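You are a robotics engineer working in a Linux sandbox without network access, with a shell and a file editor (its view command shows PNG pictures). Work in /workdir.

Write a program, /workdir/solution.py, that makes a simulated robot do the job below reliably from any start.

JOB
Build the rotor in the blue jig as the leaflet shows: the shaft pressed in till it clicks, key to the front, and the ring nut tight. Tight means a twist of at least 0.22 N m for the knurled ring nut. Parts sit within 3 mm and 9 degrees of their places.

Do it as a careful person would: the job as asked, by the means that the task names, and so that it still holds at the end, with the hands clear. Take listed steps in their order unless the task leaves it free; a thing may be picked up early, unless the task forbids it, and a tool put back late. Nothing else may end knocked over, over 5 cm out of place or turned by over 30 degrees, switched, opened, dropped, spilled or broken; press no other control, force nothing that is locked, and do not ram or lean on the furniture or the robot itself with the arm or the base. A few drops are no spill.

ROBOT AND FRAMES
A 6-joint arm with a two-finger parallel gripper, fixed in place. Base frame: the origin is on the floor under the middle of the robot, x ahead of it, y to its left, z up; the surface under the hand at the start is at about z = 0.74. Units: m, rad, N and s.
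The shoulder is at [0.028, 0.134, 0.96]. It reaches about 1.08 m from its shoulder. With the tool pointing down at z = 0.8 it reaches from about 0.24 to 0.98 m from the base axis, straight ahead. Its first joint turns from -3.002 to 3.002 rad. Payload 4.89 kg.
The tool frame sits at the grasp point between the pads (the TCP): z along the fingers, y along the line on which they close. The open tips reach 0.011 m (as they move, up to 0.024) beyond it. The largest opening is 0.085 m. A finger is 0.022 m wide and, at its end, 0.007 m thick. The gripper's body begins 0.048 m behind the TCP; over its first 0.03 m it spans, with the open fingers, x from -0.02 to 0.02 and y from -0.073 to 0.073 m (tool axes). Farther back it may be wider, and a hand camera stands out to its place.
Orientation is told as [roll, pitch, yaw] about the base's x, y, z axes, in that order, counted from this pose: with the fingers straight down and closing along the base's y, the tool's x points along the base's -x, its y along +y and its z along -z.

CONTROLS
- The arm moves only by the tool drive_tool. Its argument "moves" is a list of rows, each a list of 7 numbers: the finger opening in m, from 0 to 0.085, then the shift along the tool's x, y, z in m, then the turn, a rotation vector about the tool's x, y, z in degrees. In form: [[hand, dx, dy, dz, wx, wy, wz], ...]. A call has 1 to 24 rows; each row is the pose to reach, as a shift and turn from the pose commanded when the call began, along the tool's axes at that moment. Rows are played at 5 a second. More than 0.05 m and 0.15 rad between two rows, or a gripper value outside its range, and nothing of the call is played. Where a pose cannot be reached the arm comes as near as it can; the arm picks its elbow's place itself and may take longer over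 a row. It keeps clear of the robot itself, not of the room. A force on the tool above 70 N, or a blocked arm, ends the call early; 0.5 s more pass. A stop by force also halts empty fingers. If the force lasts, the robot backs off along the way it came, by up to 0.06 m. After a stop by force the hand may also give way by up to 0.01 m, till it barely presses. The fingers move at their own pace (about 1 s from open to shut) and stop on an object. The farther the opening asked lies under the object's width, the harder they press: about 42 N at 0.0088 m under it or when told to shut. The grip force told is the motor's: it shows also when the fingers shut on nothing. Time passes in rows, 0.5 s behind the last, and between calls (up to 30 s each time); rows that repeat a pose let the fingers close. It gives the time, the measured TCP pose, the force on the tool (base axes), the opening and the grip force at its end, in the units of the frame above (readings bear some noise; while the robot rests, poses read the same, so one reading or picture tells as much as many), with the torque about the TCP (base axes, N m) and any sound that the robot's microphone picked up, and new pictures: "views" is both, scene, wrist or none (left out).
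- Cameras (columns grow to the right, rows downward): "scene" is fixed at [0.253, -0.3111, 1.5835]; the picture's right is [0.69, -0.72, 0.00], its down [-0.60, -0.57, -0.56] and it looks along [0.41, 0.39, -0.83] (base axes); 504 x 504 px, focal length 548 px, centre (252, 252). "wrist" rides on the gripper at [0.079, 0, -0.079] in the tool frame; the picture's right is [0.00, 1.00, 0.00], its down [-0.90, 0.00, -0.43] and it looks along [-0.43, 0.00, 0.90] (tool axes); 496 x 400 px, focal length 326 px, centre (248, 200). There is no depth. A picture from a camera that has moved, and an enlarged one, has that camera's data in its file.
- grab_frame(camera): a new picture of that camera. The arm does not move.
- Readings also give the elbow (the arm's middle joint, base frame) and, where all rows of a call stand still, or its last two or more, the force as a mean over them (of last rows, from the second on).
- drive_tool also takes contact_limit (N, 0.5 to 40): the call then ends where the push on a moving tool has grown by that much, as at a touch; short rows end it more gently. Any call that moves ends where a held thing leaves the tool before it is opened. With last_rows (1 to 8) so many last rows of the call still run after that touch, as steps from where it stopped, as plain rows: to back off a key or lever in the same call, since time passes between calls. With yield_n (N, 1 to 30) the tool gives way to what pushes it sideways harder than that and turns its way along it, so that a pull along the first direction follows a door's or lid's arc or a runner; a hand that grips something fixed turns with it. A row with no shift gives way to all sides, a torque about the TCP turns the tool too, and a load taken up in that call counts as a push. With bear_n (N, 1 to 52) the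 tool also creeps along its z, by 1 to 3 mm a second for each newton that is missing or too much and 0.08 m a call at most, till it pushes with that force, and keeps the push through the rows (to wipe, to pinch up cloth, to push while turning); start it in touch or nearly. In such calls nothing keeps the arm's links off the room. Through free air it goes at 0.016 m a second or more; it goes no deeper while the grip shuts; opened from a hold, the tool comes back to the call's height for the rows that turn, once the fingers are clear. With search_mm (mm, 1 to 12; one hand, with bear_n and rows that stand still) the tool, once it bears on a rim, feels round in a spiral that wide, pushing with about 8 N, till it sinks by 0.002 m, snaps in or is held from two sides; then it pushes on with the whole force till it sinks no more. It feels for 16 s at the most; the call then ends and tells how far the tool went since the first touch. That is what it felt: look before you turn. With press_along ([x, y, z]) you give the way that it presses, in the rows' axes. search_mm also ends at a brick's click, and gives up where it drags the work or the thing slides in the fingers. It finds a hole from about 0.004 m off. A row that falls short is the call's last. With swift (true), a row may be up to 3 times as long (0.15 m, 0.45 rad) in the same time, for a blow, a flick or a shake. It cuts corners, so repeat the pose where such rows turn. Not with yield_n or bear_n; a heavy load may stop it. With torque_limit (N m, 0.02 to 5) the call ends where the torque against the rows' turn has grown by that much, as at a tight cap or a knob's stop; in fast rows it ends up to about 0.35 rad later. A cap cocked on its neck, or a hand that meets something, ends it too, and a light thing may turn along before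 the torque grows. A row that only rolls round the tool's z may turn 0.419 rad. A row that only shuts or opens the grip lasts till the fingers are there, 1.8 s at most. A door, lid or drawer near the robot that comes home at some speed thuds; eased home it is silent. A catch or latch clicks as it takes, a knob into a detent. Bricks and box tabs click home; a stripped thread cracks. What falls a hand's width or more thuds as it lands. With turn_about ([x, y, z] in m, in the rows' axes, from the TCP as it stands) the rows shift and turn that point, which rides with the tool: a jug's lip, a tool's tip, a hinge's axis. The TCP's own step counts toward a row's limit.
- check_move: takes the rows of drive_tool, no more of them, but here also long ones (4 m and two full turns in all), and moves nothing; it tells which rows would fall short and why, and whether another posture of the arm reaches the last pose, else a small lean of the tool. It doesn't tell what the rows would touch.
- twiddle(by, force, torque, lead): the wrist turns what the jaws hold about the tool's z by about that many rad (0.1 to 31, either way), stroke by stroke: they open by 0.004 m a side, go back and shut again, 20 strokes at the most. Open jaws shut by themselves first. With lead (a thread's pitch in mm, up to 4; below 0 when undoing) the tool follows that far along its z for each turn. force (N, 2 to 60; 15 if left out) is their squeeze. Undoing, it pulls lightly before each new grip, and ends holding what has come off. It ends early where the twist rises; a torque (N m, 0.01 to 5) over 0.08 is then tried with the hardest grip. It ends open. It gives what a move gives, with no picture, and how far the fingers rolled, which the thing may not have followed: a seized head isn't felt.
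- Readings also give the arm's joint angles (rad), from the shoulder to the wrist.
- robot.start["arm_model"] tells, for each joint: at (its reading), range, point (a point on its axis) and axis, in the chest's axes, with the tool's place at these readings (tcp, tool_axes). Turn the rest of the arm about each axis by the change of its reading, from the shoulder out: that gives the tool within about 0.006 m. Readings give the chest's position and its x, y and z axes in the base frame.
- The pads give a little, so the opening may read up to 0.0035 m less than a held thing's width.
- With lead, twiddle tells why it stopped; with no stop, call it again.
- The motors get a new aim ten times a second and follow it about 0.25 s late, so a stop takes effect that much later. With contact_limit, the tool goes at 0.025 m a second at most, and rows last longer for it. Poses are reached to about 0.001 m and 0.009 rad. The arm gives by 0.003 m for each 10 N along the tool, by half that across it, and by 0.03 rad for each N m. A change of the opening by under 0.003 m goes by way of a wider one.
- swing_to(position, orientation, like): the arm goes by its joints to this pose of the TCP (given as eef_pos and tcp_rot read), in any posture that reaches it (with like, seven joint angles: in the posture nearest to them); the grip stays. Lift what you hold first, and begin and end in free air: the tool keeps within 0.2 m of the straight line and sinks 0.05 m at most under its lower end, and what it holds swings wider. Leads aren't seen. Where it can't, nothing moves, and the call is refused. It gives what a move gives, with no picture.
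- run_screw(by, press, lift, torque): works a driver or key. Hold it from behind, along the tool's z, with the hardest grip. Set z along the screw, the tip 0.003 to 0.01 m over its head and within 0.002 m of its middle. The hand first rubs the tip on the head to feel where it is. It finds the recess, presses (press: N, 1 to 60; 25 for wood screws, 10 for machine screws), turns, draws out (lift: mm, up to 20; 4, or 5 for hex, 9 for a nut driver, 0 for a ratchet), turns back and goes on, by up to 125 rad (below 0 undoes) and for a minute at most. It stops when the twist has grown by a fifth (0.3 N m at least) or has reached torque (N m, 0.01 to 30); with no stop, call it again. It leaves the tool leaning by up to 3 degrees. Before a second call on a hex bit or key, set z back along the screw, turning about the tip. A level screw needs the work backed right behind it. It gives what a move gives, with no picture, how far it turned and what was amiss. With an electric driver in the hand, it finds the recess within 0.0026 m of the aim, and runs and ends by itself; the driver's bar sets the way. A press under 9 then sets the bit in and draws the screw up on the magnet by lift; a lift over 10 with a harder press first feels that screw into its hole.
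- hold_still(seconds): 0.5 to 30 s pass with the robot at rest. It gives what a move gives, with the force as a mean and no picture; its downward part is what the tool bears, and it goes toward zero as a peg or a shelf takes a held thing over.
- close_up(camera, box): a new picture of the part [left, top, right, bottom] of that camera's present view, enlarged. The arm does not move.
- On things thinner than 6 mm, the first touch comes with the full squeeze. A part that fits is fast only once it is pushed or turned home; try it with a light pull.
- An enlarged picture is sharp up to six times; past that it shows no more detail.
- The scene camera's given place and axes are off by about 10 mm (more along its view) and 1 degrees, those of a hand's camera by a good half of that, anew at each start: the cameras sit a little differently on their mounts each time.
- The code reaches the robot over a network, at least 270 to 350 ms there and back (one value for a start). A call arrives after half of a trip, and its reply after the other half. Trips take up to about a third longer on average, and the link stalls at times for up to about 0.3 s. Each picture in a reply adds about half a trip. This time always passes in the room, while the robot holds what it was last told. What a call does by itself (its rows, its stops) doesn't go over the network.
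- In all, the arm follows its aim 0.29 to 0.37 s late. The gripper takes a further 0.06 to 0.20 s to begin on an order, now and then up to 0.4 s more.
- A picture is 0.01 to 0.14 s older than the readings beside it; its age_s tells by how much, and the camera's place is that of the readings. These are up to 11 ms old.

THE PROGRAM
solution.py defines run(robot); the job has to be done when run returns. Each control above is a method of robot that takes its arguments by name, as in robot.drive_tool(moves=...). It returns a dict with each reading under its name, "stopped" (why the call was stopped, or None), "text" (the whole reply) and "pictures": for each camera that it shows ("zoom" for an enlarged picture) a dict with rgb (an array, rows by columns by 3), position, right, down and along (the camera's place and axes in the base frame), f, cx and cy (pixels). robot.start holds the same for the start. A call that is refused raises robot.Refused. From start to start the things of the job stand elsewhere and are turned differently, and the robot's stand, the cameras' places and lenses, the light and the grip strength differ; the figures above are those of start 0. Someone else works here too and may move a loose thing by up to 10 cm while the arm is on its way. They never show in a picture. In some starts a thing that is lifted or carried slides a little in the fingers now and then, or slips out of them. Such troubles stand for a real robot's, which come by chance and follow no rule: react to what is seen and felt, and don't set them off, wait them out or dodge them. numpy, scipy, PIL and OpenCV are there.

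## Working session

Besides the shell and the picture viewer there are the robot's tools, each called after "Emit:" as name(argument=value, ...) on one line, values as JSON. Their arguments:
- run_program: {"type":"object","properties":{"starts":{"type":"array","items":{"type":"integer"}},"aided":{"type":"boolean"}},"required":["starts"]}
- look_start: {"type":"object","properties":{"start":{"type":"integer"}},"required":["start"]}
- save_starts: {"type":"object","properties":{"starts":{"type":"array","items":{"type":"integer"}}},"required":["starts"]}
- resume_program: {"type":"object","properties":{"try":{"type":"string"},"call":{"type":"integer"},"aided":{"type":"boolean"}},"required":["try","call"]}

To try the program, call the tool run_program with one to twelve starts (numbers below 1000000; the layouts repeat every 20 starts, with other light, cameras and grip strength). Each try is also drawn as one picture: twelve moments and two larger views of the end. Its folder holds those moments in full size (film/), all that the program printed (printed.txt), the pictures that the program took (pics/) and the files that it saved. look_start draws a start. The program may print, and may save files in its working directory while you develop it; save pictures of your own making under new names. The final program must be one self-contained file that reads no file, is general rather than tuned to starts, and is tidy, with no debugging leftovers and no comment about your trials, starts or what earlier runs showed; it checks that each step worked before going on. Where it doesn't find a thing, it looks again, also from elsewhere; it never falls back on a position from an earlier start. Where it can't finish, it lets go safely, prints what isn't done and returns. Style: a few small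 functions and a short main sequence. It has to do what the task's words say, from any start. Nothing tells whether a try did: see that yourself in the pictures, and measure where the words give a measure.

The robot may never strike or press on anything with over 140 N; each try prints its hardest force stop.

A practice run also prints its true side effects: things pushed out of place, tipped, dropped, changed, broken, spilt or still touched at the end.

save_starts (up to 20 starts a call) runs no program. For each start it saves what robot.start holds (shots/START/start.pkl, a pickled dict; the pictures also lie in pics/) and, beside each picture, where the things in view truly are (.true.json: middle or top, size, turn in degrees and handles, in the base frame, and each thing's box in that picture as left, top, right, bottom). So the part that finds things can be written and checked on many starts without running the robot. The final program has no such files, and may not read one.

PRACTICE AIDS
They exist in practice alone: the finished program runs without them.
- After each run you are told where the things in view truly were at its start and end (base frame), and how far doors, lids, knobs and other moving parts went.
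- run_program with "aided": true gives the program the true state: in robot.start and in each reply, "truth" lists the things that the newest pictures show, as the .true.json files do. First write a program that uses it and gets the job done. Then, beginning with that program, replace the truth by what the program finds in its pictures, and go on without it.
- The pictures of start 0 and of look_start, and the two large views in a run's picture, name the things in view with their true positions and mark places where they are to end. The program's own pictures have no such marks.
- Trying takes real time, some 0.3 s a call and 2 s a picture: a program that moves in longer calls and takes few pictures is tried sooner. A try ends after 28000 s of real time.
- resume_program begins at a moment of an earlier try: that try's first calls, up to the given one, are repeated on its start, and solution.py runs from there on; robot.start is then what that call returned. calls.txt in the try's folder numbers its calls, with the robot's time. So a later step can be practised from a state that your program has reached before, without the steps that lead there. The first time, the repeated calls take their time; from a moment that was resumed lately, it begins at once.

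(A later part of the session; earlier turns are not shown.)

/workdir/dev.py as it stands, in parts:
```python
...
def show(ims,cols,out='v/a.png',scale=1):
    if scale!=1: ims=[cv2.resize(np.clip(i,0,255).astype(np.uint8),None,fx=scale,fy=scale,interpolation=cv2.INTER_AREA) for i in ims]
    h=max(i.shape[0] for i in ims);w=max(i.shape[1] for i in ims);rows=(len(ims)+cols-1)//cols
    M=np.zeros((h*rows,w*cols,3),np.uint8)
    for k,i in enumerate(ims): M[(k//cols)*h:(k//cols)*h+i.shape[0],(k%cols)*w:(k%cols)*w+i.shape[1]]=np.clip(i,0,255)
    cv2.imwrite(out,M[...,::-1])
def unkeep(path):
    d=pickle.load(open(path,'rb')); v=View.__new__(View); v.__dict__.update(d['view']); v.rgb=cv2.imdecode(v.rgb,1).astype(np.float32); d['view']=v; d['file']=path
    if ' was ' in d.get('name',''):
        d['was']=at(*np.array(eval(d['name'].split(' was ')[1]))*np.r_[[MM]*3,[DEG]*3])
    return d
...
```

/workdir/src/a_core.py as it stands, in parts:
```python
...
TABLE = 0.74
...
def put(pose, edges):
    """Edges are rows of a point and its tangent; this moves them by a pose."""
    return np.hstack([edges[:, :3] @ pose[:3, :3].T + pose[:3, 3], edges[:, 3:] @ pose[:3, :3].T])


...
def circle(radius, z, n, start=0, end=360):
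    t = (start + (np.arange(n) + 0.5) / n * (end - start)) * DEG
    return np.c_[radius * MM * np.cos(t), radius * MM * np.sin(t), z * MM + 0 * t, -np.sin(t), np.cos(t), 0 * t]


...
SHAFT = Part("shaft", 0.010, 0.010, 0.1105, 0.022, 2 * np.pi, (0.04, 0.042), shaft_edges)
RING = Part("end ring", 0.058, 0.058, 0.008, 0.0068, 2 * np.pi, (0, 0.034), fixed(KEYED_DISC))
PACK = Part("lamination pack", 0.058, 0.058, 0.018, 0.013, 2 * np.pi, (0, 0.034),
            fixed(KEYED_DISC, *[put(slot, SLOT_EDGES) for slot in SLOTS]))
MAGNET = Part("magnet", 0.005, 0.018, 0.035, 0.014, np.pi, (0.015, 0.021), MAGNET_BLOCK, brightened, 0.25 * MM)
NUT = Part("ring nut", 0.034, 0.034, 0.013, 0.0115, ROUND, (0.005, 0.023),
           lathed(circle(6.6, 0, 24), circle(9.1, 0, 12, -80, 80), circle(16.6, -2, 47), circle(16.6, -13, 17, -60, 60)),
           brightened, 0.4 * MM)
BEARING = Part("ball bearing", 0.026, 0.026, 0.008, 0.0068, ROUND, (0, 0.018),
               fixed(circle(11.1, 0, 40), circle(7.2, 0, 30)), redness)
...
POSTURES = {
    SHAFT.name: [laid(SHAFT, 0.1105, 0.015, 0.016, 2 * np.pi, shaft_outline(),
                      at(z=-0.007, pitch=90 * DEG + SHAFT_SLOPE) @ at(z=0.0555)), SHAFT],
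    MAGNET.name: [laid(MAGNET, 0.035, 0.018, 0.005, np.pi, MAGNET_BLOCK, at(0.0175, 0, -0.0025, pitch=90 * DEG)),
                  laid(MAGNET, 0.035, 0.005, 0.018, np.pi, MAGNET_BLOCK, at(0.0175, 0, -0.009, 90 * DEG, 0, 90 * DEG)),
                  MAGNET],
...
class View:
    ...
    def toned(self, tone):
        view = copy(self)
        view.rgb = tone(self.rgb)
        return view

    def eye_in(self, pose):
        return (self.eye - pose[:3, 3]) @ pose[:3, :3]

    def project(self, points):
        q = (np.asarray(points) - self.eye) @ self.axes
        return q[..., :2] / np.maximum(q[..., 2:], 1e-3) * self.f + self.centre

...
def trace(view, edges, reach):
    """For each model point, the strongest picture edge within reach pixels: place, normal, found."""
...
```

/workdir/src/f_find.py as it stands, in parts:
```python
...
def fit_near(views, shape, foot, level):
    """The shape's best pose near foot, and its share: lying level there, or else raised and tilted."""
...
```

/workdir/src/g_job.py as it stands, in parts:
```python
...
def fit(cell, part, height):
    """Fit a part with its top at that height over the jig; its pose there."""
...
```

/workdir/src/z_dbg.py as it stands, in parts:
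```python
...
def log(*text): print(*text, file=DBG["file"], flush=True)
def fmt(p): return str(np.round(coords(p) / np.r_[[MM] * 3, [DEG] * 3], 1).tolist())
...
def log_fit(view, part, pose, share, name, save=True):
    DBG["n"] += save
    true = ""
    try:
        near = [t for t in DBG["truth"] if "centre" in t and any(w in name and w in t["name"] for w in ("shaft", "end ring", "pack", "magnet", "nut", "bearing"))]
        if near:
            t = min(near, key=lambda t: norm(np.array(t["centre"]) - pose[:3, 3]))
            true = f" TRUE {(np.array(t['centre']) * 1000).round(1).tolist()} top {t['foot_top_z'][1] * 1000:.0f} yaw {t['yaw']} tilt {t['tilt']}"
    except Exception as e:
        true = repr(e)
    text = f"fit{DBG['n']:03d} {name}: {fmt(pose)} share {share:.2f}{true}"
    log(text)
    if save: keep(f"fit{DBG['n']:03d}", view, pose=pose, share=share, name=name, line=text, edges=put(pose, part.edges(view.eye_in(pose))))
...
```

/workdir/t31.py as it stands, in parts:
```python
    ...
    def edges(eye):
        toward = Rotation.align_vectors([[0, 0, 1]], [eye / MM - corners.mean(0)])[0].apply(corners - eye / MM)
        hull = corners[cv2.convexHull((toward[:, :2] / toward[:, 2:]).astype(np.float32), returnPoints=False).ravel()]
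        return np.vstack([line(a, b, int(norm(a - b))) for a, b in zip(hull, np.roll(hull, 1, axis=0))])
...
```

Emit:
run_program(starts=[9,10,11,12,13,14], aided=true)

```text
start 9: the program ran to its end; ended at 679 s after 239 calls; force stops 0; side effects: none; picture: runs/012_start9/film.png
truly, at the start (base frame, m): end ring middle [0.611, 0.18, 0.744], turned -46.0 degrees; lamination pack middle [0.441, -0.082, 0.749], turned -160.0 degrees; lamination pack middle [0.851, 0.327, 0.749], turned 175.0 degrees; end ring middle [0.48, 0.034, 0.744], turned 175.0 degrees; magnet block middle [0.69, -0.158, 0.761], turned -90.0 degrees; magnet block middle [0.69, -0.203, 0.761], turned -90.0 degrees; magnet block middle [0.69, -0.248, 0.761], turned -90.0 degrees; magnet block middle [0.69, -0.293, 0.761], turned -90.0 degrees; ball bearing middle [0.573, -0.115, 0.744], turned 41.0 degrees; rotor shaft middle [0.71, 0.16, 0.803], turned -50.0 degrees; knurled ring nut middle [0.614, -0.248, 0.746], turned 129.0 degrees
truly, at the end (base frame, m): end ring middle [0.611, 0.18, 0.744], turned -46.0 degrees; lamination pack middle [0.513, -0.085, 0.749], turned -159.0 degrees; lamination pack middle [0.851, 0.327, 0.749], turned 175.0 degrees; end ring middle [0.48, 0.034, 0.744], turned 175.0 degrees; magnet block middle [0.69, -0.158, 0.761], turned -90.0 degrees; magnet block middle [0.571, 0.121, 0.757], turned -117.0 degrees; magnet block middle [0.69, -0.248, 0.761], turned -90.0 degrees; ball bearing middle [0.573, -0.115, 0.744], turned 41.0 degrees; rotor shaft middle [0.71, 0.16, 0.803], turned -50.0 degrees; knurled ring nut middle [0.46, -0.224, 0.746], turned 158.0 degrees
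magnet [([-0.205, -0.118, 0.009], 90)] -> ok 102
magnet [([-0.182, 0.238, 0.002], 90), ([-0.205, -0.118, 0.009], 90)] -> ok 110
magnet [([-0.06, 0.132, 0.017], 0), ([-0.205, -0.118, 0.009], 90)] -> ok 125
ring nut [([-0.002, -0.246, 0.006], 0)] -> ok 27
ring nut [([0.034, 0.131, 0.006], 180)] -> ok 140
ring nut [([-0.171, -0.213, 0.006], 0)] -> ok 28

start 10: the program ran to its end; ended at 555 s after 189 calls; force stops 0; side effects: none; picture: runs/012_start10/film.png
truly, at the start (base frame, m): end ring middle [0.682, 0.244, 0.744], turned 146.0 degrees; lamination pack middle [0.589, 0.214, 0.749], turned -166.0 degrees; lamination pack middle [0.687, 0.469, 0.749], turned -150.0 degrees; end ring middle [0.642, -0.013, 0.744], turned 53.0 degrees; magnet block middle [0.79, -0.058, 0.761], turned -90.0 degrees; magnet block middle [0.79, -0.103, 0.761], turned -90.0 degrees; magnet block middle [0.79, -0.148, 0.761], turned -90.0 degrees; magnet block middle [0.79, -0.193, 0.761], turned -90.0 degrees; ball bearing middle [0.857, -0.317, 0.744], turned -75.0 degrees; rotor shaft middle [0.81, 0.26, 0.803], turned -50.0 degrees; knurled ring nut middle [0.582, -0.138, 0.746], turned 59.0 degrees
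truly, at the end (base frame, m): end ring middle [0.682, 0.243, 0.744], turned 146.0 degrees; lamination pack middle [0.579, 0.391, 0.749], turned -170.0 degrees; end ring middle [0.642, -0.013, 0.744], turned 53.0 degrees; magnet block middle [0.79, -0.058, 0.761], turned -90.0 degrees; magnet block middle [0.79, -0.103, 0.761], turned -90.0 degrees; magnet block middle [0.79, -0.148, 0.761], turned -90.0 degrees; magnet block middle [0.79, -0.193, 0.761], turned -90.0 degrees; ball bearing middle [0.857, -0.317, 0.744], turned -75.0 degrees; rotor shaft middle [0.846, 0.124, 0.749], turned 164.0 degrees; knurled ring nut middle [0.582, -0.138, 0.746], turned 59.0 degrees; leaflet middle [0.981, 0.028, 0.873], turned -85.0 degrees
lamination pack [([-0.142, 0.124, 0.009], 0), ([-0.043, 0.378, 0.009], 0)] -> ok 32
lamination pack [([-0.142, 0.124, 0.009], 0), ([-0.052, 0.367, 0.009], 0)] -> ok 46
lamination pack [([-0.142, 0.124, 0.009], 0), ([-0.027, 0.2, 0.013], 9)] -> ok 83
shaft [([0.079, 0.17, 0.063], 0)] -> ok 17
shaft [([0.115, 0.034, 0.009], 95)] -> None 159

start 11: the program ran to its end; ended at 550 s after 184 calls; force stops 0; side effects: none; picture: runs/012_start11/film.png
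truly, at the start (base frame, m): end ring middle [0.651, 0.16, 0.744], turned -92.0 degrees; lamination pack middle [0.518, 0.049, 0.749], turned -68.0 degrees; lamination pack middle [0.524, 0.306, 0.749], turned -54.0 degrees; end ring middle [0.569, -0.154, 0.744], turned -134.0 degrees; magnet block middle [0.74, -0.157, 0.761], turned -90.0 degrees; magnet block middle [0.74, -0.202, 0.761], turned -90.0 degrees; magnet block middle [0.74, -0.247, 0.761], turned -90.0 degrees; magnet block middle [0.74, -0.292, 0.761], turned -90.0 degrees; ball bearing middle [0.754, -0.458, 0.744], turned 15.0 degrees; rotor shaft middle [0.76, 0.16, 0.803], turned -50.0 degrees; knurled ring nut middle [0.667, -0.191, 0.746], turned 45.0 degrees
truly, at the end (base frame, m): end ring middle [0.651, 0.16, 0.744], turned -92.0 degrees; lamination pack middle [0.518, 0.049, 0.749], turned -68.0 degrees; lamination pack middle [0.524, 0.306, 0.749], turned -54.0 degrees; end ring middle [0.569, -0.154, 0.744], turned -134.0 degrees; magnet block middle [0.74, -0.157, 0.761], turned -90.0 degrees; magnet block middle [0.74, -0.202, 0.761], turned -90.0 degrees; magnet block middle [0.74, -0.247, 0.761], turned -90.0 degrees; magnet block middle [0.64, 0.067, 0.742], turned -101.0 degrees; ball bearing middle [0.754, -0.458, 0.744], turned 15.0 degrees; rotor shaft middle [0.511, -0.31, 0.796], turned 25.0 degrees; knurled ring nut middle [0.667, -0.191, 0.746], turned 45.0 degrees; leaflet middle [0.996, 0.097, 0.873], turned -87.0 degrees
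shaft [([-0.05, 0.062, 0.018], 104)] -> None 241
magnet [([0.193, -0.028, 0.002], 90)] -> ok 108
magnet [([-0.049, 0.078, 0.002], 90)] -> None 94

start 12: the program ran to its end; ended at 801 s after 277 calls; force stops 0; side effects: ring nut was dropped, not set down; picture: runs/012_start12/film.png
truly, at the start (base frame, m): end ring middle [0.405, 0.06, 0.744], turned 0.0 degrees; lamination pack middle [0.702, -0.14, 0.749], turned -162.0 degrees; lamination pack middle [0.714, 0.183, 0.749], turned -18.0 degrees; end ring middle [0.415, -0.171, 0.744], turned -53.0 degrees; magnet block middle [0.64, -0.257, 0.761], turned -90.0 degrees; magnet block middle [0.64, -0.302, 0.761], turned -90.0 degrees; magnet block middle [0.64, -0.347, 0.761], turned -90.0 degrees; magnet block middle [0.64, -0.392, 0.761], turned -90.0 degrees; ball bearing middle [0.434, -0.471, 0.744], turned -82.0 degrees; rotor shaft middle [0.66, 0.06, 0.803], turned -50.0 degrees; knurled ring nut middle [0.384, -0.335, 0.746], turned 147.0 degrees
truly, at the end (base frame, m): end ring middle [0.405, 0.06, 0.744], turned 0.0 degrees; lamination pack middle [0.702, -0.14, 0.749], turned -162.0 degrees; lamination pack middle [0.714, 0.183, 0.749], turned -18.0 degrees; end ring middle [0.415, -0.171, 0.744], turned -53.0 degrees; magnet block middle [0.664, 0.189, 0.749], turned -88.0 degrees; magnet block middle [0.64, -0.302, 0.761], turned -90.0 degrees; magnet block middle [0.64, -0.347, 0.761], turned -90.0 degrees; magnet block middle [0.43, 0.193, 0.757], turned 90.0 degrees; ball bearing middle [0.434, -0.471, 0.744], turned -82.0 degrees; rotor shaft middle [0.66, 0.06, 0.803], turned -50.0 degrees; knurled ring nut middle [0.502, -0.245, 0.746], turned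 145.0 degrees; leaflet middle [0.87, -0.14, 0.873], turned -86.0 degrees
magnet [([0.188, -0.286, 0.009], 90)] -> ok 106
magnet [([0.083, 0.299, 0.009], 90), ([0.189, -0.343, 0.002], 90)] -> ok 208
magnet [([0.083, 0.299, 0.009], 90), ([-0.102, 0.201, 0.002], 90)] -> ok 153
ring nut [([0.023, 0.134, 0.006], 0)] -> ok 28
ring nut [([0.028, 0.061, 0.016], 0)] -> ok 66
ring nut [([-0.08, -0.064, 0.006], 180)] -> None 84

start 13: the program ran to its end; ended at 1371 s after 451 calls; force stops 2, the hardest at 70 N; side effects: none; picture: runs/012_start13/film.png
truly, at the start (base frame, m): end ring middle [0.496, 0.107, 0.744], turned 2.0 degrees; lamination pack middle [0.565, -0.037, 0.749], turned 111.0 degrees; lamination pack middle [0.869, 0.311, 0.749], turned 27.0 degrees; end ring middle [0.542, -0.149, 0.744], turned 50.0 degrees; magnet block middle [0.74, -0.108, 0.761], turned -90.0 degrees; magnet block middle [0.74, -0.153, 0.761], turned -90.0 degrees; magnet block middle [0.74, -0.198, 0.761], turned -90.0 degrees; magnet block middle [0.74, -0.243, 0.761], turned -90.0 degrees; ball bearing middle [0.551, -0.247, 0.744], turned 102.0 degrees; rotor shaft middle [0.76, 0.21, 0.803], turned -50.0 degrees; knurled ring nut middle [0.68, -0.087, 0.746], turned 100.0 degrees
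truly, at the end (base frame, m): 
shaft [([0.067, 0.054, 0.009], 95)] -> ok 222
shaft [([-0.015, 0.133, 0.009], 95)] -> ok 144
shaft [([-0.148, 0.24, 0.009], 95)] -> ok 209
magnet [([-0.122, 0.075, 0.002], 90)] -> ok 365
magnet [([-0.023, 0.087, 0.017], 0), ([-0.076, 0.111, 0.002], 90)] -> ok 182
magnet [([-0.163, 0.201, 0.017], 180), ([-0.074, 0.119, 0.002], 90)] -> ok 109

start 14: the program ran to its end; ended at 603 s after 203 calls; force stops 0; side effects: none; picture: runs/012_start14/film.png
truly, at the start (base frame, m): end ring middle [0.56, 0.025, 0.744], turned 37.0 degrees; lamination pack middle [0.736, 0.313, 0.749], turned 146.0 degrees; lamination pack middle [0.739, 0.166, 0.749], turned 80.0 degrees; end ring middle [0.65, -0.147, 0.744], turned -124.0 degrees; magnet block middle [0.79, -0.157, 0.761], turned -90.0 degrees; magnet block middle [0.79, -0.202, 0.761], turned -90.0 degrees; magnet block middle [0.79, -0.247, 0.761], turned -90.0 degrees; magnet block middle [0.79, -0.292, 0.761], turned -90.0 degrees; ball bearing middle [0.681, -0.41, 0.744], turned -138.0 degrees; rotor shaft middle [0.81, 0.16, 0.803], turned -50.0 degrees; knurled ring nut middle [0.668, -0.247, 0.746], turned -96.0 degrees
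truly, at the end (base frame, m): end ring middle [0.56, 0.025, 0.744], turned 37.0 degrees; lamination pack middle [0.736, 0.313, 0.749], turned 146.0 degrees; lamination pack middle [0.739, 0.166, 0.749], turned 80.0 degrees; end ring middle [0.65, -0.147, 0.744], turned -124.0 degrees; magnet block middle [0.664, 0.128, 0.757], turned -117.0 degrees; magnet block middle [0.79, -0.202, 0.761], turned -90.0 degrees; magnet block middle [0.79, -0.247, 0.761], turned -90.0 degrees; magnet block middle [0.612, 0.213, 0.742], turned -58.0 degrees; ball bearing middle [0.681, -0.41, 0.744], turned -138.0 degrees; rotor shaft middle [0.81, 0.16, 0.803], turned -50.0 degrees; knurled ring nut middle [0.613, 0.212, 0.751], turned 94.0 degrees; leaflet middle [1.014, -0.127, 0.873], turned -97.0 degrees
magnet [([-0.081, -0.282, 0.009], 90)] -> ok 102
magnet [([-0.066, 0.137, 0.017], 0), ([-0.081, -0.282, 0.009], 90)] -> ok 127
magnet [] -> ok 78
ring nut [] -> None 153
```

```bash
cd /workdir && cat > lg.sh <<'E'
#!/bin/bash
# compact log: lg.sh run [pattern]
grep -E "${2:-^(DROP|RESULT|SLIPPED|likely|relocate|turn up|fit[0-9]+ (inspect|find|near))|above 70|blocked|fell short}" runs/$1/log.txt | sed -E 's/\.[0-9]([],])/\1/g; s/np.float64//g; s/inspect (ball |ring |end |lamination )?//; s/level=True/L/; s/level=False/F/; s/posture /p/; s/ top [0-9]+ yaw [-0-9.]+//; s/, /,/g; s/ share [0-9.]+ TRUE/ T/' | cut -c1-${3:-170}
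E
chmod +x lg.sh; ./lg.sh 012_start13 "^(DROP|RESULT|SLIPPED|likely|relocate|turn up|fit[0-9]+ (inspect|find|near))|70 N" | head -120
```

```text
fit009 find shaft: [759,209,857,-0,-0,-139] T [760,210,803] tilt 0
fit010 near shaft: [760,209,857,-0,-0,-139] T [760,210,803] tilt 0
DROP shaft [([0.067,0.054,0.009],95)]
fit011 find shaft: [753,227,857,0,0,169] T [747,94,749] tilt 95
fit012 find shaft: [765,201,857,-0,0,-67] T [747,94,749] tilt 95
fit013 find shaft: [765,221,857,-0,-0,42] T [747,94,749] tilt 95
likely [[747,95],[736,-249],[764,-136],[725,77],[745,124],[727,-127],[723,-85],[763,-181]]
fit014 shaft L p0 of [0.78,0.16]: [746,95,756,0,0,-84] T [747,94,749] tilt 95
relocate [((0.0002),0.015,'[746,95,766,0,0,-84]','[529,279,766,0,0,90]')]
fit015 shaft L p0 of [0.76,0]: [529,283,756,-0,0,90] T [530,283,749] tilt 95
turn up [529,294,761,-0,65,90] [529,265,805,-0,-30,90]
fit016 shaft L p1 of [0.15,0.65]: [529,280,850,0,-0,19] T [530,281,796] tilt 0
fit017 shaft F p1 of [0.21,0.72]: [529,280,851,0,0,19] T [530,281,796] tilt 0
relocate [((0.015),0.01,'[529,280,853,-0,0,-0]','[529,279,852,0,0,0]')]
fit018 shaft L p1 of [0.14,0.64]: [531,280,850,-0,-0,19] T [531,281,796] tilt 0
fit019 shaft F p1 of [0.21,0.72]: [530,280,851,0,0,19] T [531,281,796] tilt 0
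relocate [((0.015),0.01,'[530,280,854,0,0,-0]','[529,279,852,0,0,0]')]
fit020 shaft L p1 of [0.14,0.68]: [531,280,850,-0,0,49] T [531,281,796] tilt 0
fit021 shaft F p1 of [0.23,0.72]: [531,280,851,0,-0,50] T [531,281,796] tilt 0
fit022 find shaft: [531,280,851,-0,-0,-153] T [531,281,796] tilt 0
RESULT shaft [531,280,851,-0,-0,-153]
fit023 near shaft: [531,280,851,-0,-0,-152] T [531,281,796] tilt 0
DROP shaft [([-0.015,0.133,0.009],95)]
fit024 find shaft: [750,227,857,-0,-0,171] T [665,173,749] tilt 95
fit025 find shaft: [764,201,857,0,-0,-43] T [665,173,749] tilt 95
fit026 find shaft: [773,224,857,-0,0,-3] T [665,173,749] tilt 95
likely [[665,173],[723,-86],[735,-249],[764,-138],[580,-15],[757,231],[726,-210],[725,-175]]
fit027 shaft L p0 of [0.82,0.13]: [664,172,756,0,0,-30] T [665,173,749] tilt 95
relocate [((0.0147),0.015,'[664,172,766,0,0,-30]','[529,279,766,0,0,90]')]
fit028 shaft L p0 of [0.77,0.22]: [528,279,756,-0,0,89] T [529,281,749] tilt 95
turn up [528,291,761,-0,65,89] [529,265,805,-0,-30,90]
fit029 shaft L p1 of [0.14,0.75]: [529,279,850,0,-0,138] T [529,280,796] tilt 0
fit030 find shaft: [529,279,850,0,-0,138] T [529,280,796] tilt 0
RESULT shaft [529,279,850,0,-0,138]
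fit031 near shaft: [529,279,850,0,-0,138] T [529,280,796] tilt 0
DROP shaft [([0,0.118,0.009],95)]
fit032 find shaft: [752,228,857,-0,0,173] T [680,158,749] tilt 95
fit033 find shaft: [765,201,857,-0,-0,-69] T [680,158,749] tilt 95
fit034 find shaft: [773,223,857,-0,0,-3] T [680,158,749] tilt 95
likely [[681,157],[736,-249],[723,-74],[764,-138],[763,-179],[580,-15],[677,-73],[589,-48]]
fit035 shaft L p0 of [0.77,0.23]: [679,157,756,-0,0,120] T [680,158,749] tilt 95
relocate [((0.0139),0.015,'[679,157,766,0,-0,-59]','[529,279,766,0,0,-90]')]
fit036 shaft L p0 of [0.69,0.16]: [534,280,756,0,0,89] T [534,280,749] tilt 95
fit037 shaft F p0 of [0.73,0.19]: [537,279,760,34,2,86] T [534,280,749] tilt 95
relocate [((-0.0393),0.015,'[542,279,768,34,2,86]','[529,279,766,0,0,90]')]
SLIPPED
DROP shaft [([-0.148,0.24,0.009],95)]
fit038 find shaft: [747,223,857,0,0,141] T [532,280,749] tilt 95
fit039 find shaft: [765,201,857,-0,-0,-72] T [532,280,749] tilt 95
fit040 find shaft: [774,225,857,0,0,-5] T [532,280,749] tilt 95
likely [[533,279],[737,-248],[684,-73],[764,-135],[580,-15],[727,-127],[723,-85],[764,240]]
fit041 shaft L p0 of [0.76,0.15]: [531,278,756,-0,0,88] T [532,280,749] tilt 95
turn up [532,289,761,-0,65,88] [529,265,805,-0,-30,90]
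fit042 shaft L p1 of [0.15,0.75]: [530,277,850,-0,-0,141] T [531,278,796] tilt 0
fit043 find shaft: [530,277,850,0,-0,140] T [531,278,796] tilt 0
RESULT shaft [530,277,850,0,-0,140]
fit044 find magnet: [739,-242,779,0,0,87] T [740,-243,761] tilt 0
fit045 near magnet: [739,-243,779,-0,-0,90] T [740,-243,761] tilt 0
DROP magnet [([-0.122,0.075,0.002],90)]
likely [[559,114],[724,43],[741,-108],[516,275],[703,-25],[741,-152],[725,74],[740,-198]]
fit046 magnet L p0 of [0.78,0.33,0.16]: [557,114,745,0,-0,-175] T [558,115,742] tilt 90
relocate [((0.015),0.018,'[557,114,765,-0,0,4]','[529,199,765,0,0,-90]')]
fit047 magnet L p0 of [0,0.32,0.18]: [528,200,745,-0,-0,90] T [529,200,742] tilt 90
turn up [528,213,762,-0,60,90] [529,179,771,0,-30,90]
   t=761.7 [530,212,829,0,60,90] F[0,0,-0] M[-0.01,0,0] w=30.4 g=0.1 stopped in row 18: the force on the tool passed its limit at 70 N (the readings are from a {'stops so
   t=763.0 [530,212,829,0,60,90] F[0,-1,1] M[0.07,0.01,-0.02] w=30.4 g=0.0 stopped in row 3: the force on the tool changed by as much as was asked; the commanded pos {'st
   t=765.1 [530,212,829,0,60,90] F[-0,0,0] M[0.04,-0.01,0] w=0.0 g=19.5  {'stops so far': '1,the hardest at 70 N'}
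   t=767.1 [529,212,829,0,60,90] F[0,-0,0] M[0.02,0.01,0] w=30.1 g=0.0  {'stops so far': '1,the hardest at 70 N'}
   t=768.6 [530,211,913,0,60,90] F[-0,0,0] M[0.06,0.03,0.06] w=30.1 g=0.0  {'stops so far': '1,the hardest at 70 N'}
   t=772.3 [531,206,916,-0,30,19] F[-0,0,0] M[0.02,-0.04,-0.04] w=85.2 g=0.0  {'stops so far': '1,the hardest at 70 N'}
   t=775.9 [530,200,916,0,0,-50] F[-1,-0,-0] M[0.04,0.02,0] w=85.2 g=0.1  {'stops so far': '1,the hardest at 70 N'}
   t=781.4 [530,199,914,-0,0,49] F[0,0,0] M[0.02,-0.02,0] w=85.2 g=0.1  {'stops so far': '1,the hardest at 70 N'}
fit048 magnet L p0 of [0.83,0.31,0.16]: [528,199,745,-0,-0,90] T [529,200,742] tilt 90
turn up [528,213,762,-0,60,90] [529,179,771,0,-30,90]
   t=784.0 [530,200,944,-0,0,49] F[-0,0,-0] M[-0.03,-0.01,0.01] w=85.2 g=0.0  {'stops so far': '1,the hardest at 70 N'}
   t=789.6 [530,211,829,0,60,91] F[-0,-0,0] M[0.02,0.01,0.03] w=30.6 g=0.1 stopped in row 18: the force on the tool passed its limit at 70 N (the readings are from a {'st
   t=791.0 [529,211,828,-0,60,90] F[0,0,0] M[0,0.01,0] w=30.6 g=0.0 stopped in row 2: the force on the tool changed by as much as was asked; the commanded pos {'stops so 
   t=793.0 [529,211,829,-0,60,90] F[0,-0,0] M[0,0.01,-0.01] w=0.0 g=21.3  {'stops so far': '2,the hardest at 70 N'}
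   t=795.1 [529,211,829,-0,60,90] F[0,0,0] M[0,0,0.02] w=29.9 g=0.0  {'stops so far': '2,the hardest at 70 N'}
   t=796.4 [529,211,915,-0,60,90] F[0,-0,0] M[-0.01,0.01,0.02] w=29.9 g=0.2  {'stops so far': '2,the hardest at 70 N'}
   t=801.1 [529,204,914,-0,30,19] F[-0,-0,0] M[0,-0.02,0.02] w=84.5 g=0.0  {'stops so far': '2,the hardest at 70 N'}
   t=804.7 [529,200,914,-0,0,-50] F[1,-0,0] M[0.02,0,0.03] w=84.5 g=0.1  {'stops so far': '2,the hardest at 70 N'}
   t=810.1 [530,199,915,-0,0,49] F[-0,0,-0] M[-0.02,0.02,-0.03] w=84.5 g=0.1  {'stops so far': '2,the hardest at 70 N'}
fit049 magnet L p0 of [0,0.31,0.17]: [529,199,745,-0,-0,89] T [529,200,742] tilt 90
fit050 magnet F p0 of [0.76,0.46,0.38]: [528,201,743,-18,12,87] T [529,200,742] tilt 90
relocate [((-0.0917),0.035,'[523,205,760,-12,-17,1]','[529,199,764,0,0,0]')]
   t=816.3 [531,198,944,-0,0,49] F[-0,0,-0] M[-0.02,-0.02,-0.02] w=84.5 g=0.1  {'stops so far': '2,the hardest at 70 N'}
   t=820.9 [523,205,797,-12,-17,2] F[-0,-0,0] M[0.01,-0.02,-0.01] w=46.9 g=0.1  {'stops so far': '2,the hardest at 70 N'}
   t=824.1 [521,207,769,-12,-17,2] F[-0,0,1] M[-0.02,0.03,0.03] w=46.9 g=0.0 stopped in row 12: the force on the tool changed by as much as was asked; the commanded po {'
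   t=826.1 [522,207,769,-12,-17,2] F[0,0,0] M[0.02,-0.04,0] w=0.0 g=19.6  {'stops so far': '2,the hardest at 70 N'}
   t=828.5 [522,207,769,-12,-17,2] F[-0,0,1] M[-0.03,0,-0.01] w=46.9 g=0.2  {'stops so far': '2,the hardest at 70 N'}
   t=830.3 [523,207,914,-12,-18,2] F[0,-0,1] M[-0.02,0.01,0.01] w=46.9 g=0.0  {'stops so far': '2,the hardest at 70 N'}
   t=834.5 [528,199,914,-0,0,-50] F[0,-0,-0] M[0,0.01,0.01] w=85.4 g=0.1  {'stops so far': '2,the hardest at 70 N'}
   t=839.9 [530,200,915,-0,0,50] F[-0,0,0] M[0.03,0.01,0.02] w=85.4 g=0.1  {'stops so far': '2,the hardest at 70 N'}
fit051 magnet L p0 of [0,0,0]: [538,216,745,0,0,-100] T [604,151,742] tilt 90
fit052 magnet F p0 of [0,0,0]: [540,217,742,24,16,80] T [604,151,742] tilt 90
   t=849.6 [723,42,914,0,0,-49] F[-0,-0,-0] M[-0.01,0.02,-0.03] w=85.4 g=0.1  {'stops so far': '2,the hardest at 70 N'}
   t=855.0 [724,44,915,0,-0,49] F[0,-0,-0] M[0,-0.02,-0.02] w=85.4 g=0.1  {'stops so far': '2,the hardest at 70 N'}
fit053 magnet L p0 of [0.41,0.36,0.19]: [714,48,745,0,0,-89] T [604,151,742] tilt 90
fit054 magnet F p1 of [0.46,0.73,0.59]: [722,35,764,-13,0,89] T [740,-108,761] tilt 0
relocate [((-0.0012),0.035,'[720,35,772,-0,-13,-0]','[529,199,766,0,0,0]')]
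   t=861.4 [725,43,943,0,-0,49] F[0,0,-1] M[-0.01,-0.02,-0.03] w=85.4 g=0.0  {'stops so far': '2,the hardest at 70 N'}
   t=865.4 [718,35,807,-0,-13,-0] F[-0,0,0] M[0.02,0.01,0.03] w=47.3 g=0.2  {'stops so far': '2,the hardest at 70 N'}
   t=868.8 [721,34,773,-0,-13,-0] F[-0,0,1] M[0.05,-0.03,0.01] w=47.3 g=0.1  {'stops so far': '2,the hardest at 70 N'}
   t=870.9 [721,36,775,-0,-13,-0] F[1,3,7] M[0.09,0.05,-0.04] w=0.0 g=20.4  {'stops so far': '2,the hardest at 70 N'}
   t=873.3 [720,36,775,-0,-13,-0] F[0,-0,0] M[-0.02,0,-0.01] w=47.6 g=0.0  {'stops so far': '2,the hardest at 70 N'}
   t=875.2 [720,35,912,-0,-13,-0] F[-0,0,-0] M[-0.01,-0.01,-0.02] w=47.6 g=0.0  {'stops so far': '2,the hardest at 70 N'}
   t=878.7 [530,199,915,-0,0,-50] F[-0,0,-0] M[-0.02,-0.04,-0.02] w=84.8 g=0.1  {'stops so far': '2,the hardest at 70 N'}
   t=884.0 [531,199,915,-0,0,50] F[-0,0,-0] M[-0.01,-0.02,0.05] w=84.8 g=0.2  {'stops so far': '2,the hardest at 70 N'}
fit055 magnet L p0 of [0,0,0]: [538,214,745,0,0,80] T [604,151,742] tilt 90
fit056 magnet F p0 of [0,0,0]: [541,217,742,-24,-16,-100] T [604,151,742] tilt 90
   t=894.6 [740,-108,914,-0,0,-49] F[-0,0,-0] M[0.01,-0.01,0.03] w=84.8 g=0.2  {'stops so far': '2,the hardest at 70 N'}
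   t=900.0 [741,-108,915,-0,-0,49] F[-0,0,-0] M[0.03,-0.02,-0.01] w=84.8 g=0.0  {'stops so far': '2,the hardest at 70 N'}
fit057 magnet L p0 of [0.59,0.44,0.42]: [742,-99,745,0,0,179] T [740,-108,761] tilt 0
fit058 magnet F p2 of [0.61,0.63,0.67]: [739,-107,778,-0,-2,-89] T [740,-108,761] tilt 0
   t=910.2 [516,273,916,-0,0,-49] F[-1,-0,0] M[0.02,0,0] w=84.8 g=0.0  {'stops so far': '2,the hardest at 70 N'}
   t=915.6 [515,275,912,-0,-0,49] F[0,-0,-0] M[-0.02,0.02,0] w=84.8 g=0.1  {'stops so far': '2,the hardest at 70 N'}
fit059 magnet L p2 of [0.18,0.32,0.56]: [532,276,775,-0,0,-126] T [604,151,742] tilt 90
fit060 magnet F p2 of [0.24,0.33,0.39]: [524,284,797,14,0,-40] T [604,151,742] tilt 90
   t=925.5 [703,-24,914,0,0,-49] F[1,-0,-0] M[-0.01,0.03,0] w=84.8 g=0.1  {'stops so far': '2,the hardest at 70 N'}
```

```bash
cd /workdir && sed -i 's/s\/\\.\[0-9\](\[\],\])\/\\1\/g; /s\/([0-9][0-9])\\.[0-9]([],])\/\\1\\2\/g; /' lg.sh && cat > ins.py <<'E'
from dev import *
import re
P={p.name:p for p in (SHAFT,RING,PACK,MAGNET,NUT,BEARING)}
KEY={'shaft':'shaft','end ring':'end ring','lamination pack':'pack','magnet':'magnet','ring nut':'nut','ball bearing':'bearing'}
def cases(pattern):
    for f in sorted(glob.glob(f'runs/{pattern}/side*.pkl')):
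        b=unkeep(f); a=unkeep(f.replace('side','fit'))
        part=P[b['part']]
        near=[t for v in (a['view'],b['view']) for t in v.truth if KEY[part.name] in t['name'] and 'centre' in t and norm(np.array(t['centre'][:2])-b['foot'][:2])<0.022]
        t=min(near,key=lambda t:norm(np.array(t['centre'][:2])-b['foot'][:2])) if near else None
        yield dict(id=f[5:].replace('_start','_').replace('/side',':')[:-4],views=[a['view'],b['view']],part=part,foot=b['foot'],truth=t,pose=b['pose'],line=a['line'])
def overlay(v,shape,pose):
    e=put(pose,shape.edges(v.eye_in(pose))); slop=max(1,shape.slop*v.f/norm(v.eye-pose[:3,3]))
    pl,n,f=trace(v.toned(shape.tone),e,round(2*slop)); u=v.project(e[:,:3]); ok=f&(abs(((u-pl)*n).sum(1))<slop)
    im=v.rgb.clip(0,255).astype(np.uint8).copy()
    for p,o in zip(u,ok): cv2.circle(im,tuple(np.round(p*8).astype(int).tolist()),7,(0,255,0) if o else (255,0,0),-1,cv2.LINE_AA,3)
    return im
def state(t):
    return None if t is None else (t['tilt'],round((t['foot_top_z'][0]-TABLE)*1000),round((t['foot_top_z'][1]-TABLE)*1000))
E
cat > t48.py <<'E'
from ins import *
import collections
C=collections.defaultdict(list)
for c in cases('012_*'):
    m=re.search(r'posture (\d) of (\[.*?\])',c['line'])
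    C[c['part'].name,state(c['truth'])].append((c['id'][4:],max(eval(m.group(2))),int(m.group(1))))
for k in sorted(C,key=str): print(k,C[k] if k[1] else sorted(C[k],key=lambda x:-x[1])[:5])
E
python3 t48.py
```

```text
('lamination pack', (0, 0, 18)) [('10:011', 0.61, 0), ('10:015', 0.97, 0), ('10:017', 0.92, 0), ('10:021', 0.92, 0), ('10:027', 1.0, 0)]
('lamination pack', (9, 0, 27)) [('10:025', 0.33, 0)]
('lamination pack', None) [('10:019', 0.55, 1), ('10:023', 0.52, 1), ('10:013', 0.39, 1), ('10:009', 0.18, 1)]
('magnet', (0, 0, 35)) [('11:037', 1.0, 2), ('12:017', 0.7, 2), ('12:027', 0.96, 2), ('12:033', 0.94, 2), ('13:071', 0.83, 2), ('13:088', 0.92, 2), ('14:017', 0.84, 2), ('9:017', 1.0, 2), ('9:021', 1.0, 2), ('9:027', 0.98, 2)]
('magnet', (0, 4, 39)) [('12:015', 0.59, 0), ('13:057', 0.59, 0), ('13:063', 0.42, 1), ('13:069', 0.54, 2), ('13:080', 0.67, 0), ('13:084', 0.56, 2), ('14:013', 0.67, 1), ('14:015', 0.66, 0), ('14:019', 0.61, 2), ('9:015', 0.54, 0)]
('magnet', (180, 0, 35)) [('14:023', 0.93, 2)]
('magnet', (90, 0, 18)) [('12:022', 0.98, 1), ('14:021', 0.96, 1), ('14:022', 0.97, 1), ('9:013', 0.67, 1), ('9:025', 0.95, 1), ('9:026', 1.0, 1)]
('magnet', (90, 0, 5)) [('11:035', 1.0, 0), ('11:036', 0.98, 0), ('11:039', 0.88, 0), ('11:040', 0.84, 0), ('12:023', 0.97, 0), ('12:024', 0.69, 0), ('12:026', 0.83, 0), ('12:029', 0.87, 0), ('12:030', 0.68, 0), ('12:032', 0.89, 0), ('13:046', 0.78, 0), ('13:047', 0.9, 0), ('13:048', 0.83, 0), ('13:049', 0.6, 0), ('13:073', 0.88, 0), ('13:090', 0.84, 0), ('13:091', 1.0, 0), ('9:019', 0.77, 0), ('9:020', 0.94, 0)]
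('magnet', None) [('13:092', 0.75, 2), ('14:029', 0.69, 2), ('12:020', 0.58, 0), ('9:011', 0.57, 0), ('13:059', 0.56, 2)]
('ring nut', (0, 0, 13)) [('12:034', 0.99, 0), ('12:036', 0.95, 0), ('12:040', 0.96, 0), ('9:028', 0.89, 0), ('9:030', 0.91, 0), ('9:035', 0.89, 0), ('9:037', 0.95, 0)]
('ring nut', (0, 10, 23)) [('12:038', 0.39, 1)]
('ring nut', (180, 0, 13)) [('12:042', 0.98, 1), ('12:043', 0.95, 1), ('9:032', 0.97, 1), ('9:033', 0.94, 1)]
('ring nut', (90, -6, 40)) [('9:034', 0.84, 2)]
('ring nut', None) [('14:031', 0.95, 0), ('14:033', 0.95, 1), ('14:046', 0.55, 2), ('14:042', 0.44, 2), ('14:036', 0.42, 2)]
('shaft', (0, 0, 111)) [('11:017', 0.66, 1), ('13:016', 0.65, 1), ('13:018', 0.64, 1), ('13:020', 0.68, 1), ('13:029', 0.75, 1), ('13:042', 0.75, 1)]
('shaft', (104, -8, 43)) [('11:014', 0.44, 0)]
('shaft', (95, -11, 30)) [('10:040', 0.69, 0)]
('shaft', (95, -12, 30)) [('13:036', 0.69, 0)]
('shaft', (95, -12, 31)) [('11:016', 0.8, 0), ('13:014', 0.78, 0), ('13:015', 0.76, 0), ('13:027', 0.82, 0), ('13:028', 0.77, 0), ('13:035', 0.77, 0), ('13:041', 0.76, 0)]
('shaft', None) [('10:044', 0.52, 0), ('10:042', 0.41, 0), ('10:048', 0.37, 0), ('11:025', 0.35, 0), ('11:023', 0.34, 0)]
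```

```bash
cd /workdir && cat > t49.py <<'E'
from ins import *
want=sys.argv[1:]
ims=[]
for c in cases('01[2-9]_*'):
    if c['id'][4:] in want or c['id'] in want:
        fits=[(s,*fit_near(c['views'],s,c['foot'],True)) for s in POSTURES[c['part'].name]]
        s,pose,sh=max(fits,key=lambda f:f[2]); print(c['id'],round(sh,2),c['truth'] and c['truth']['centre'],fmt(pose))
        ims+=[overlay(v,s,pose)[20:380,68:428] for v in c['views']]
show(ims,4)
E
python3 t49.py 13:036 13:018 13:049 12:024 9:013 12:017 10:011 13:092
```

```text
012_10:011 0.61 [0.589, 0.214, 0.749] [589.8, 214.3, 758.0, 0.0, 0.0, 104.2]
012_12:017 0.7 [0.432, 0.19, 0.757] [432.1, 189.3, 775.0, -0.0, 0.0, 90.1]
012_12:024 0.69 [0.434, 0.191, 0.742] [434.2, 190.2, 745.0, -0.0, -0.0, 90.0]
012_13:018 0.64 [0.531, 0.281, 0.796] [531.0, 280.3, 850.5, -0.0, -0.0, 19.0]
012_13:036 0.69 [0.534, 0.28, 0.749] [534.2, 280.0, 756.0, 0.0, 0.0, 89.8]
012_13:049 0.6 [0.529, 0.2, 0.742] [529.2, 199.8, 745.0, -0.0, -0.0, 89.7]
012_13:092 0.75 None [508.5, 20.4, 775.0, -0.0, -0.0, 90.9]
012_9:013 0.67 [0.426, -0.129, 0.749] [426.4, -129.5, 758.0, -0.0, -0.0, -6.3]
```

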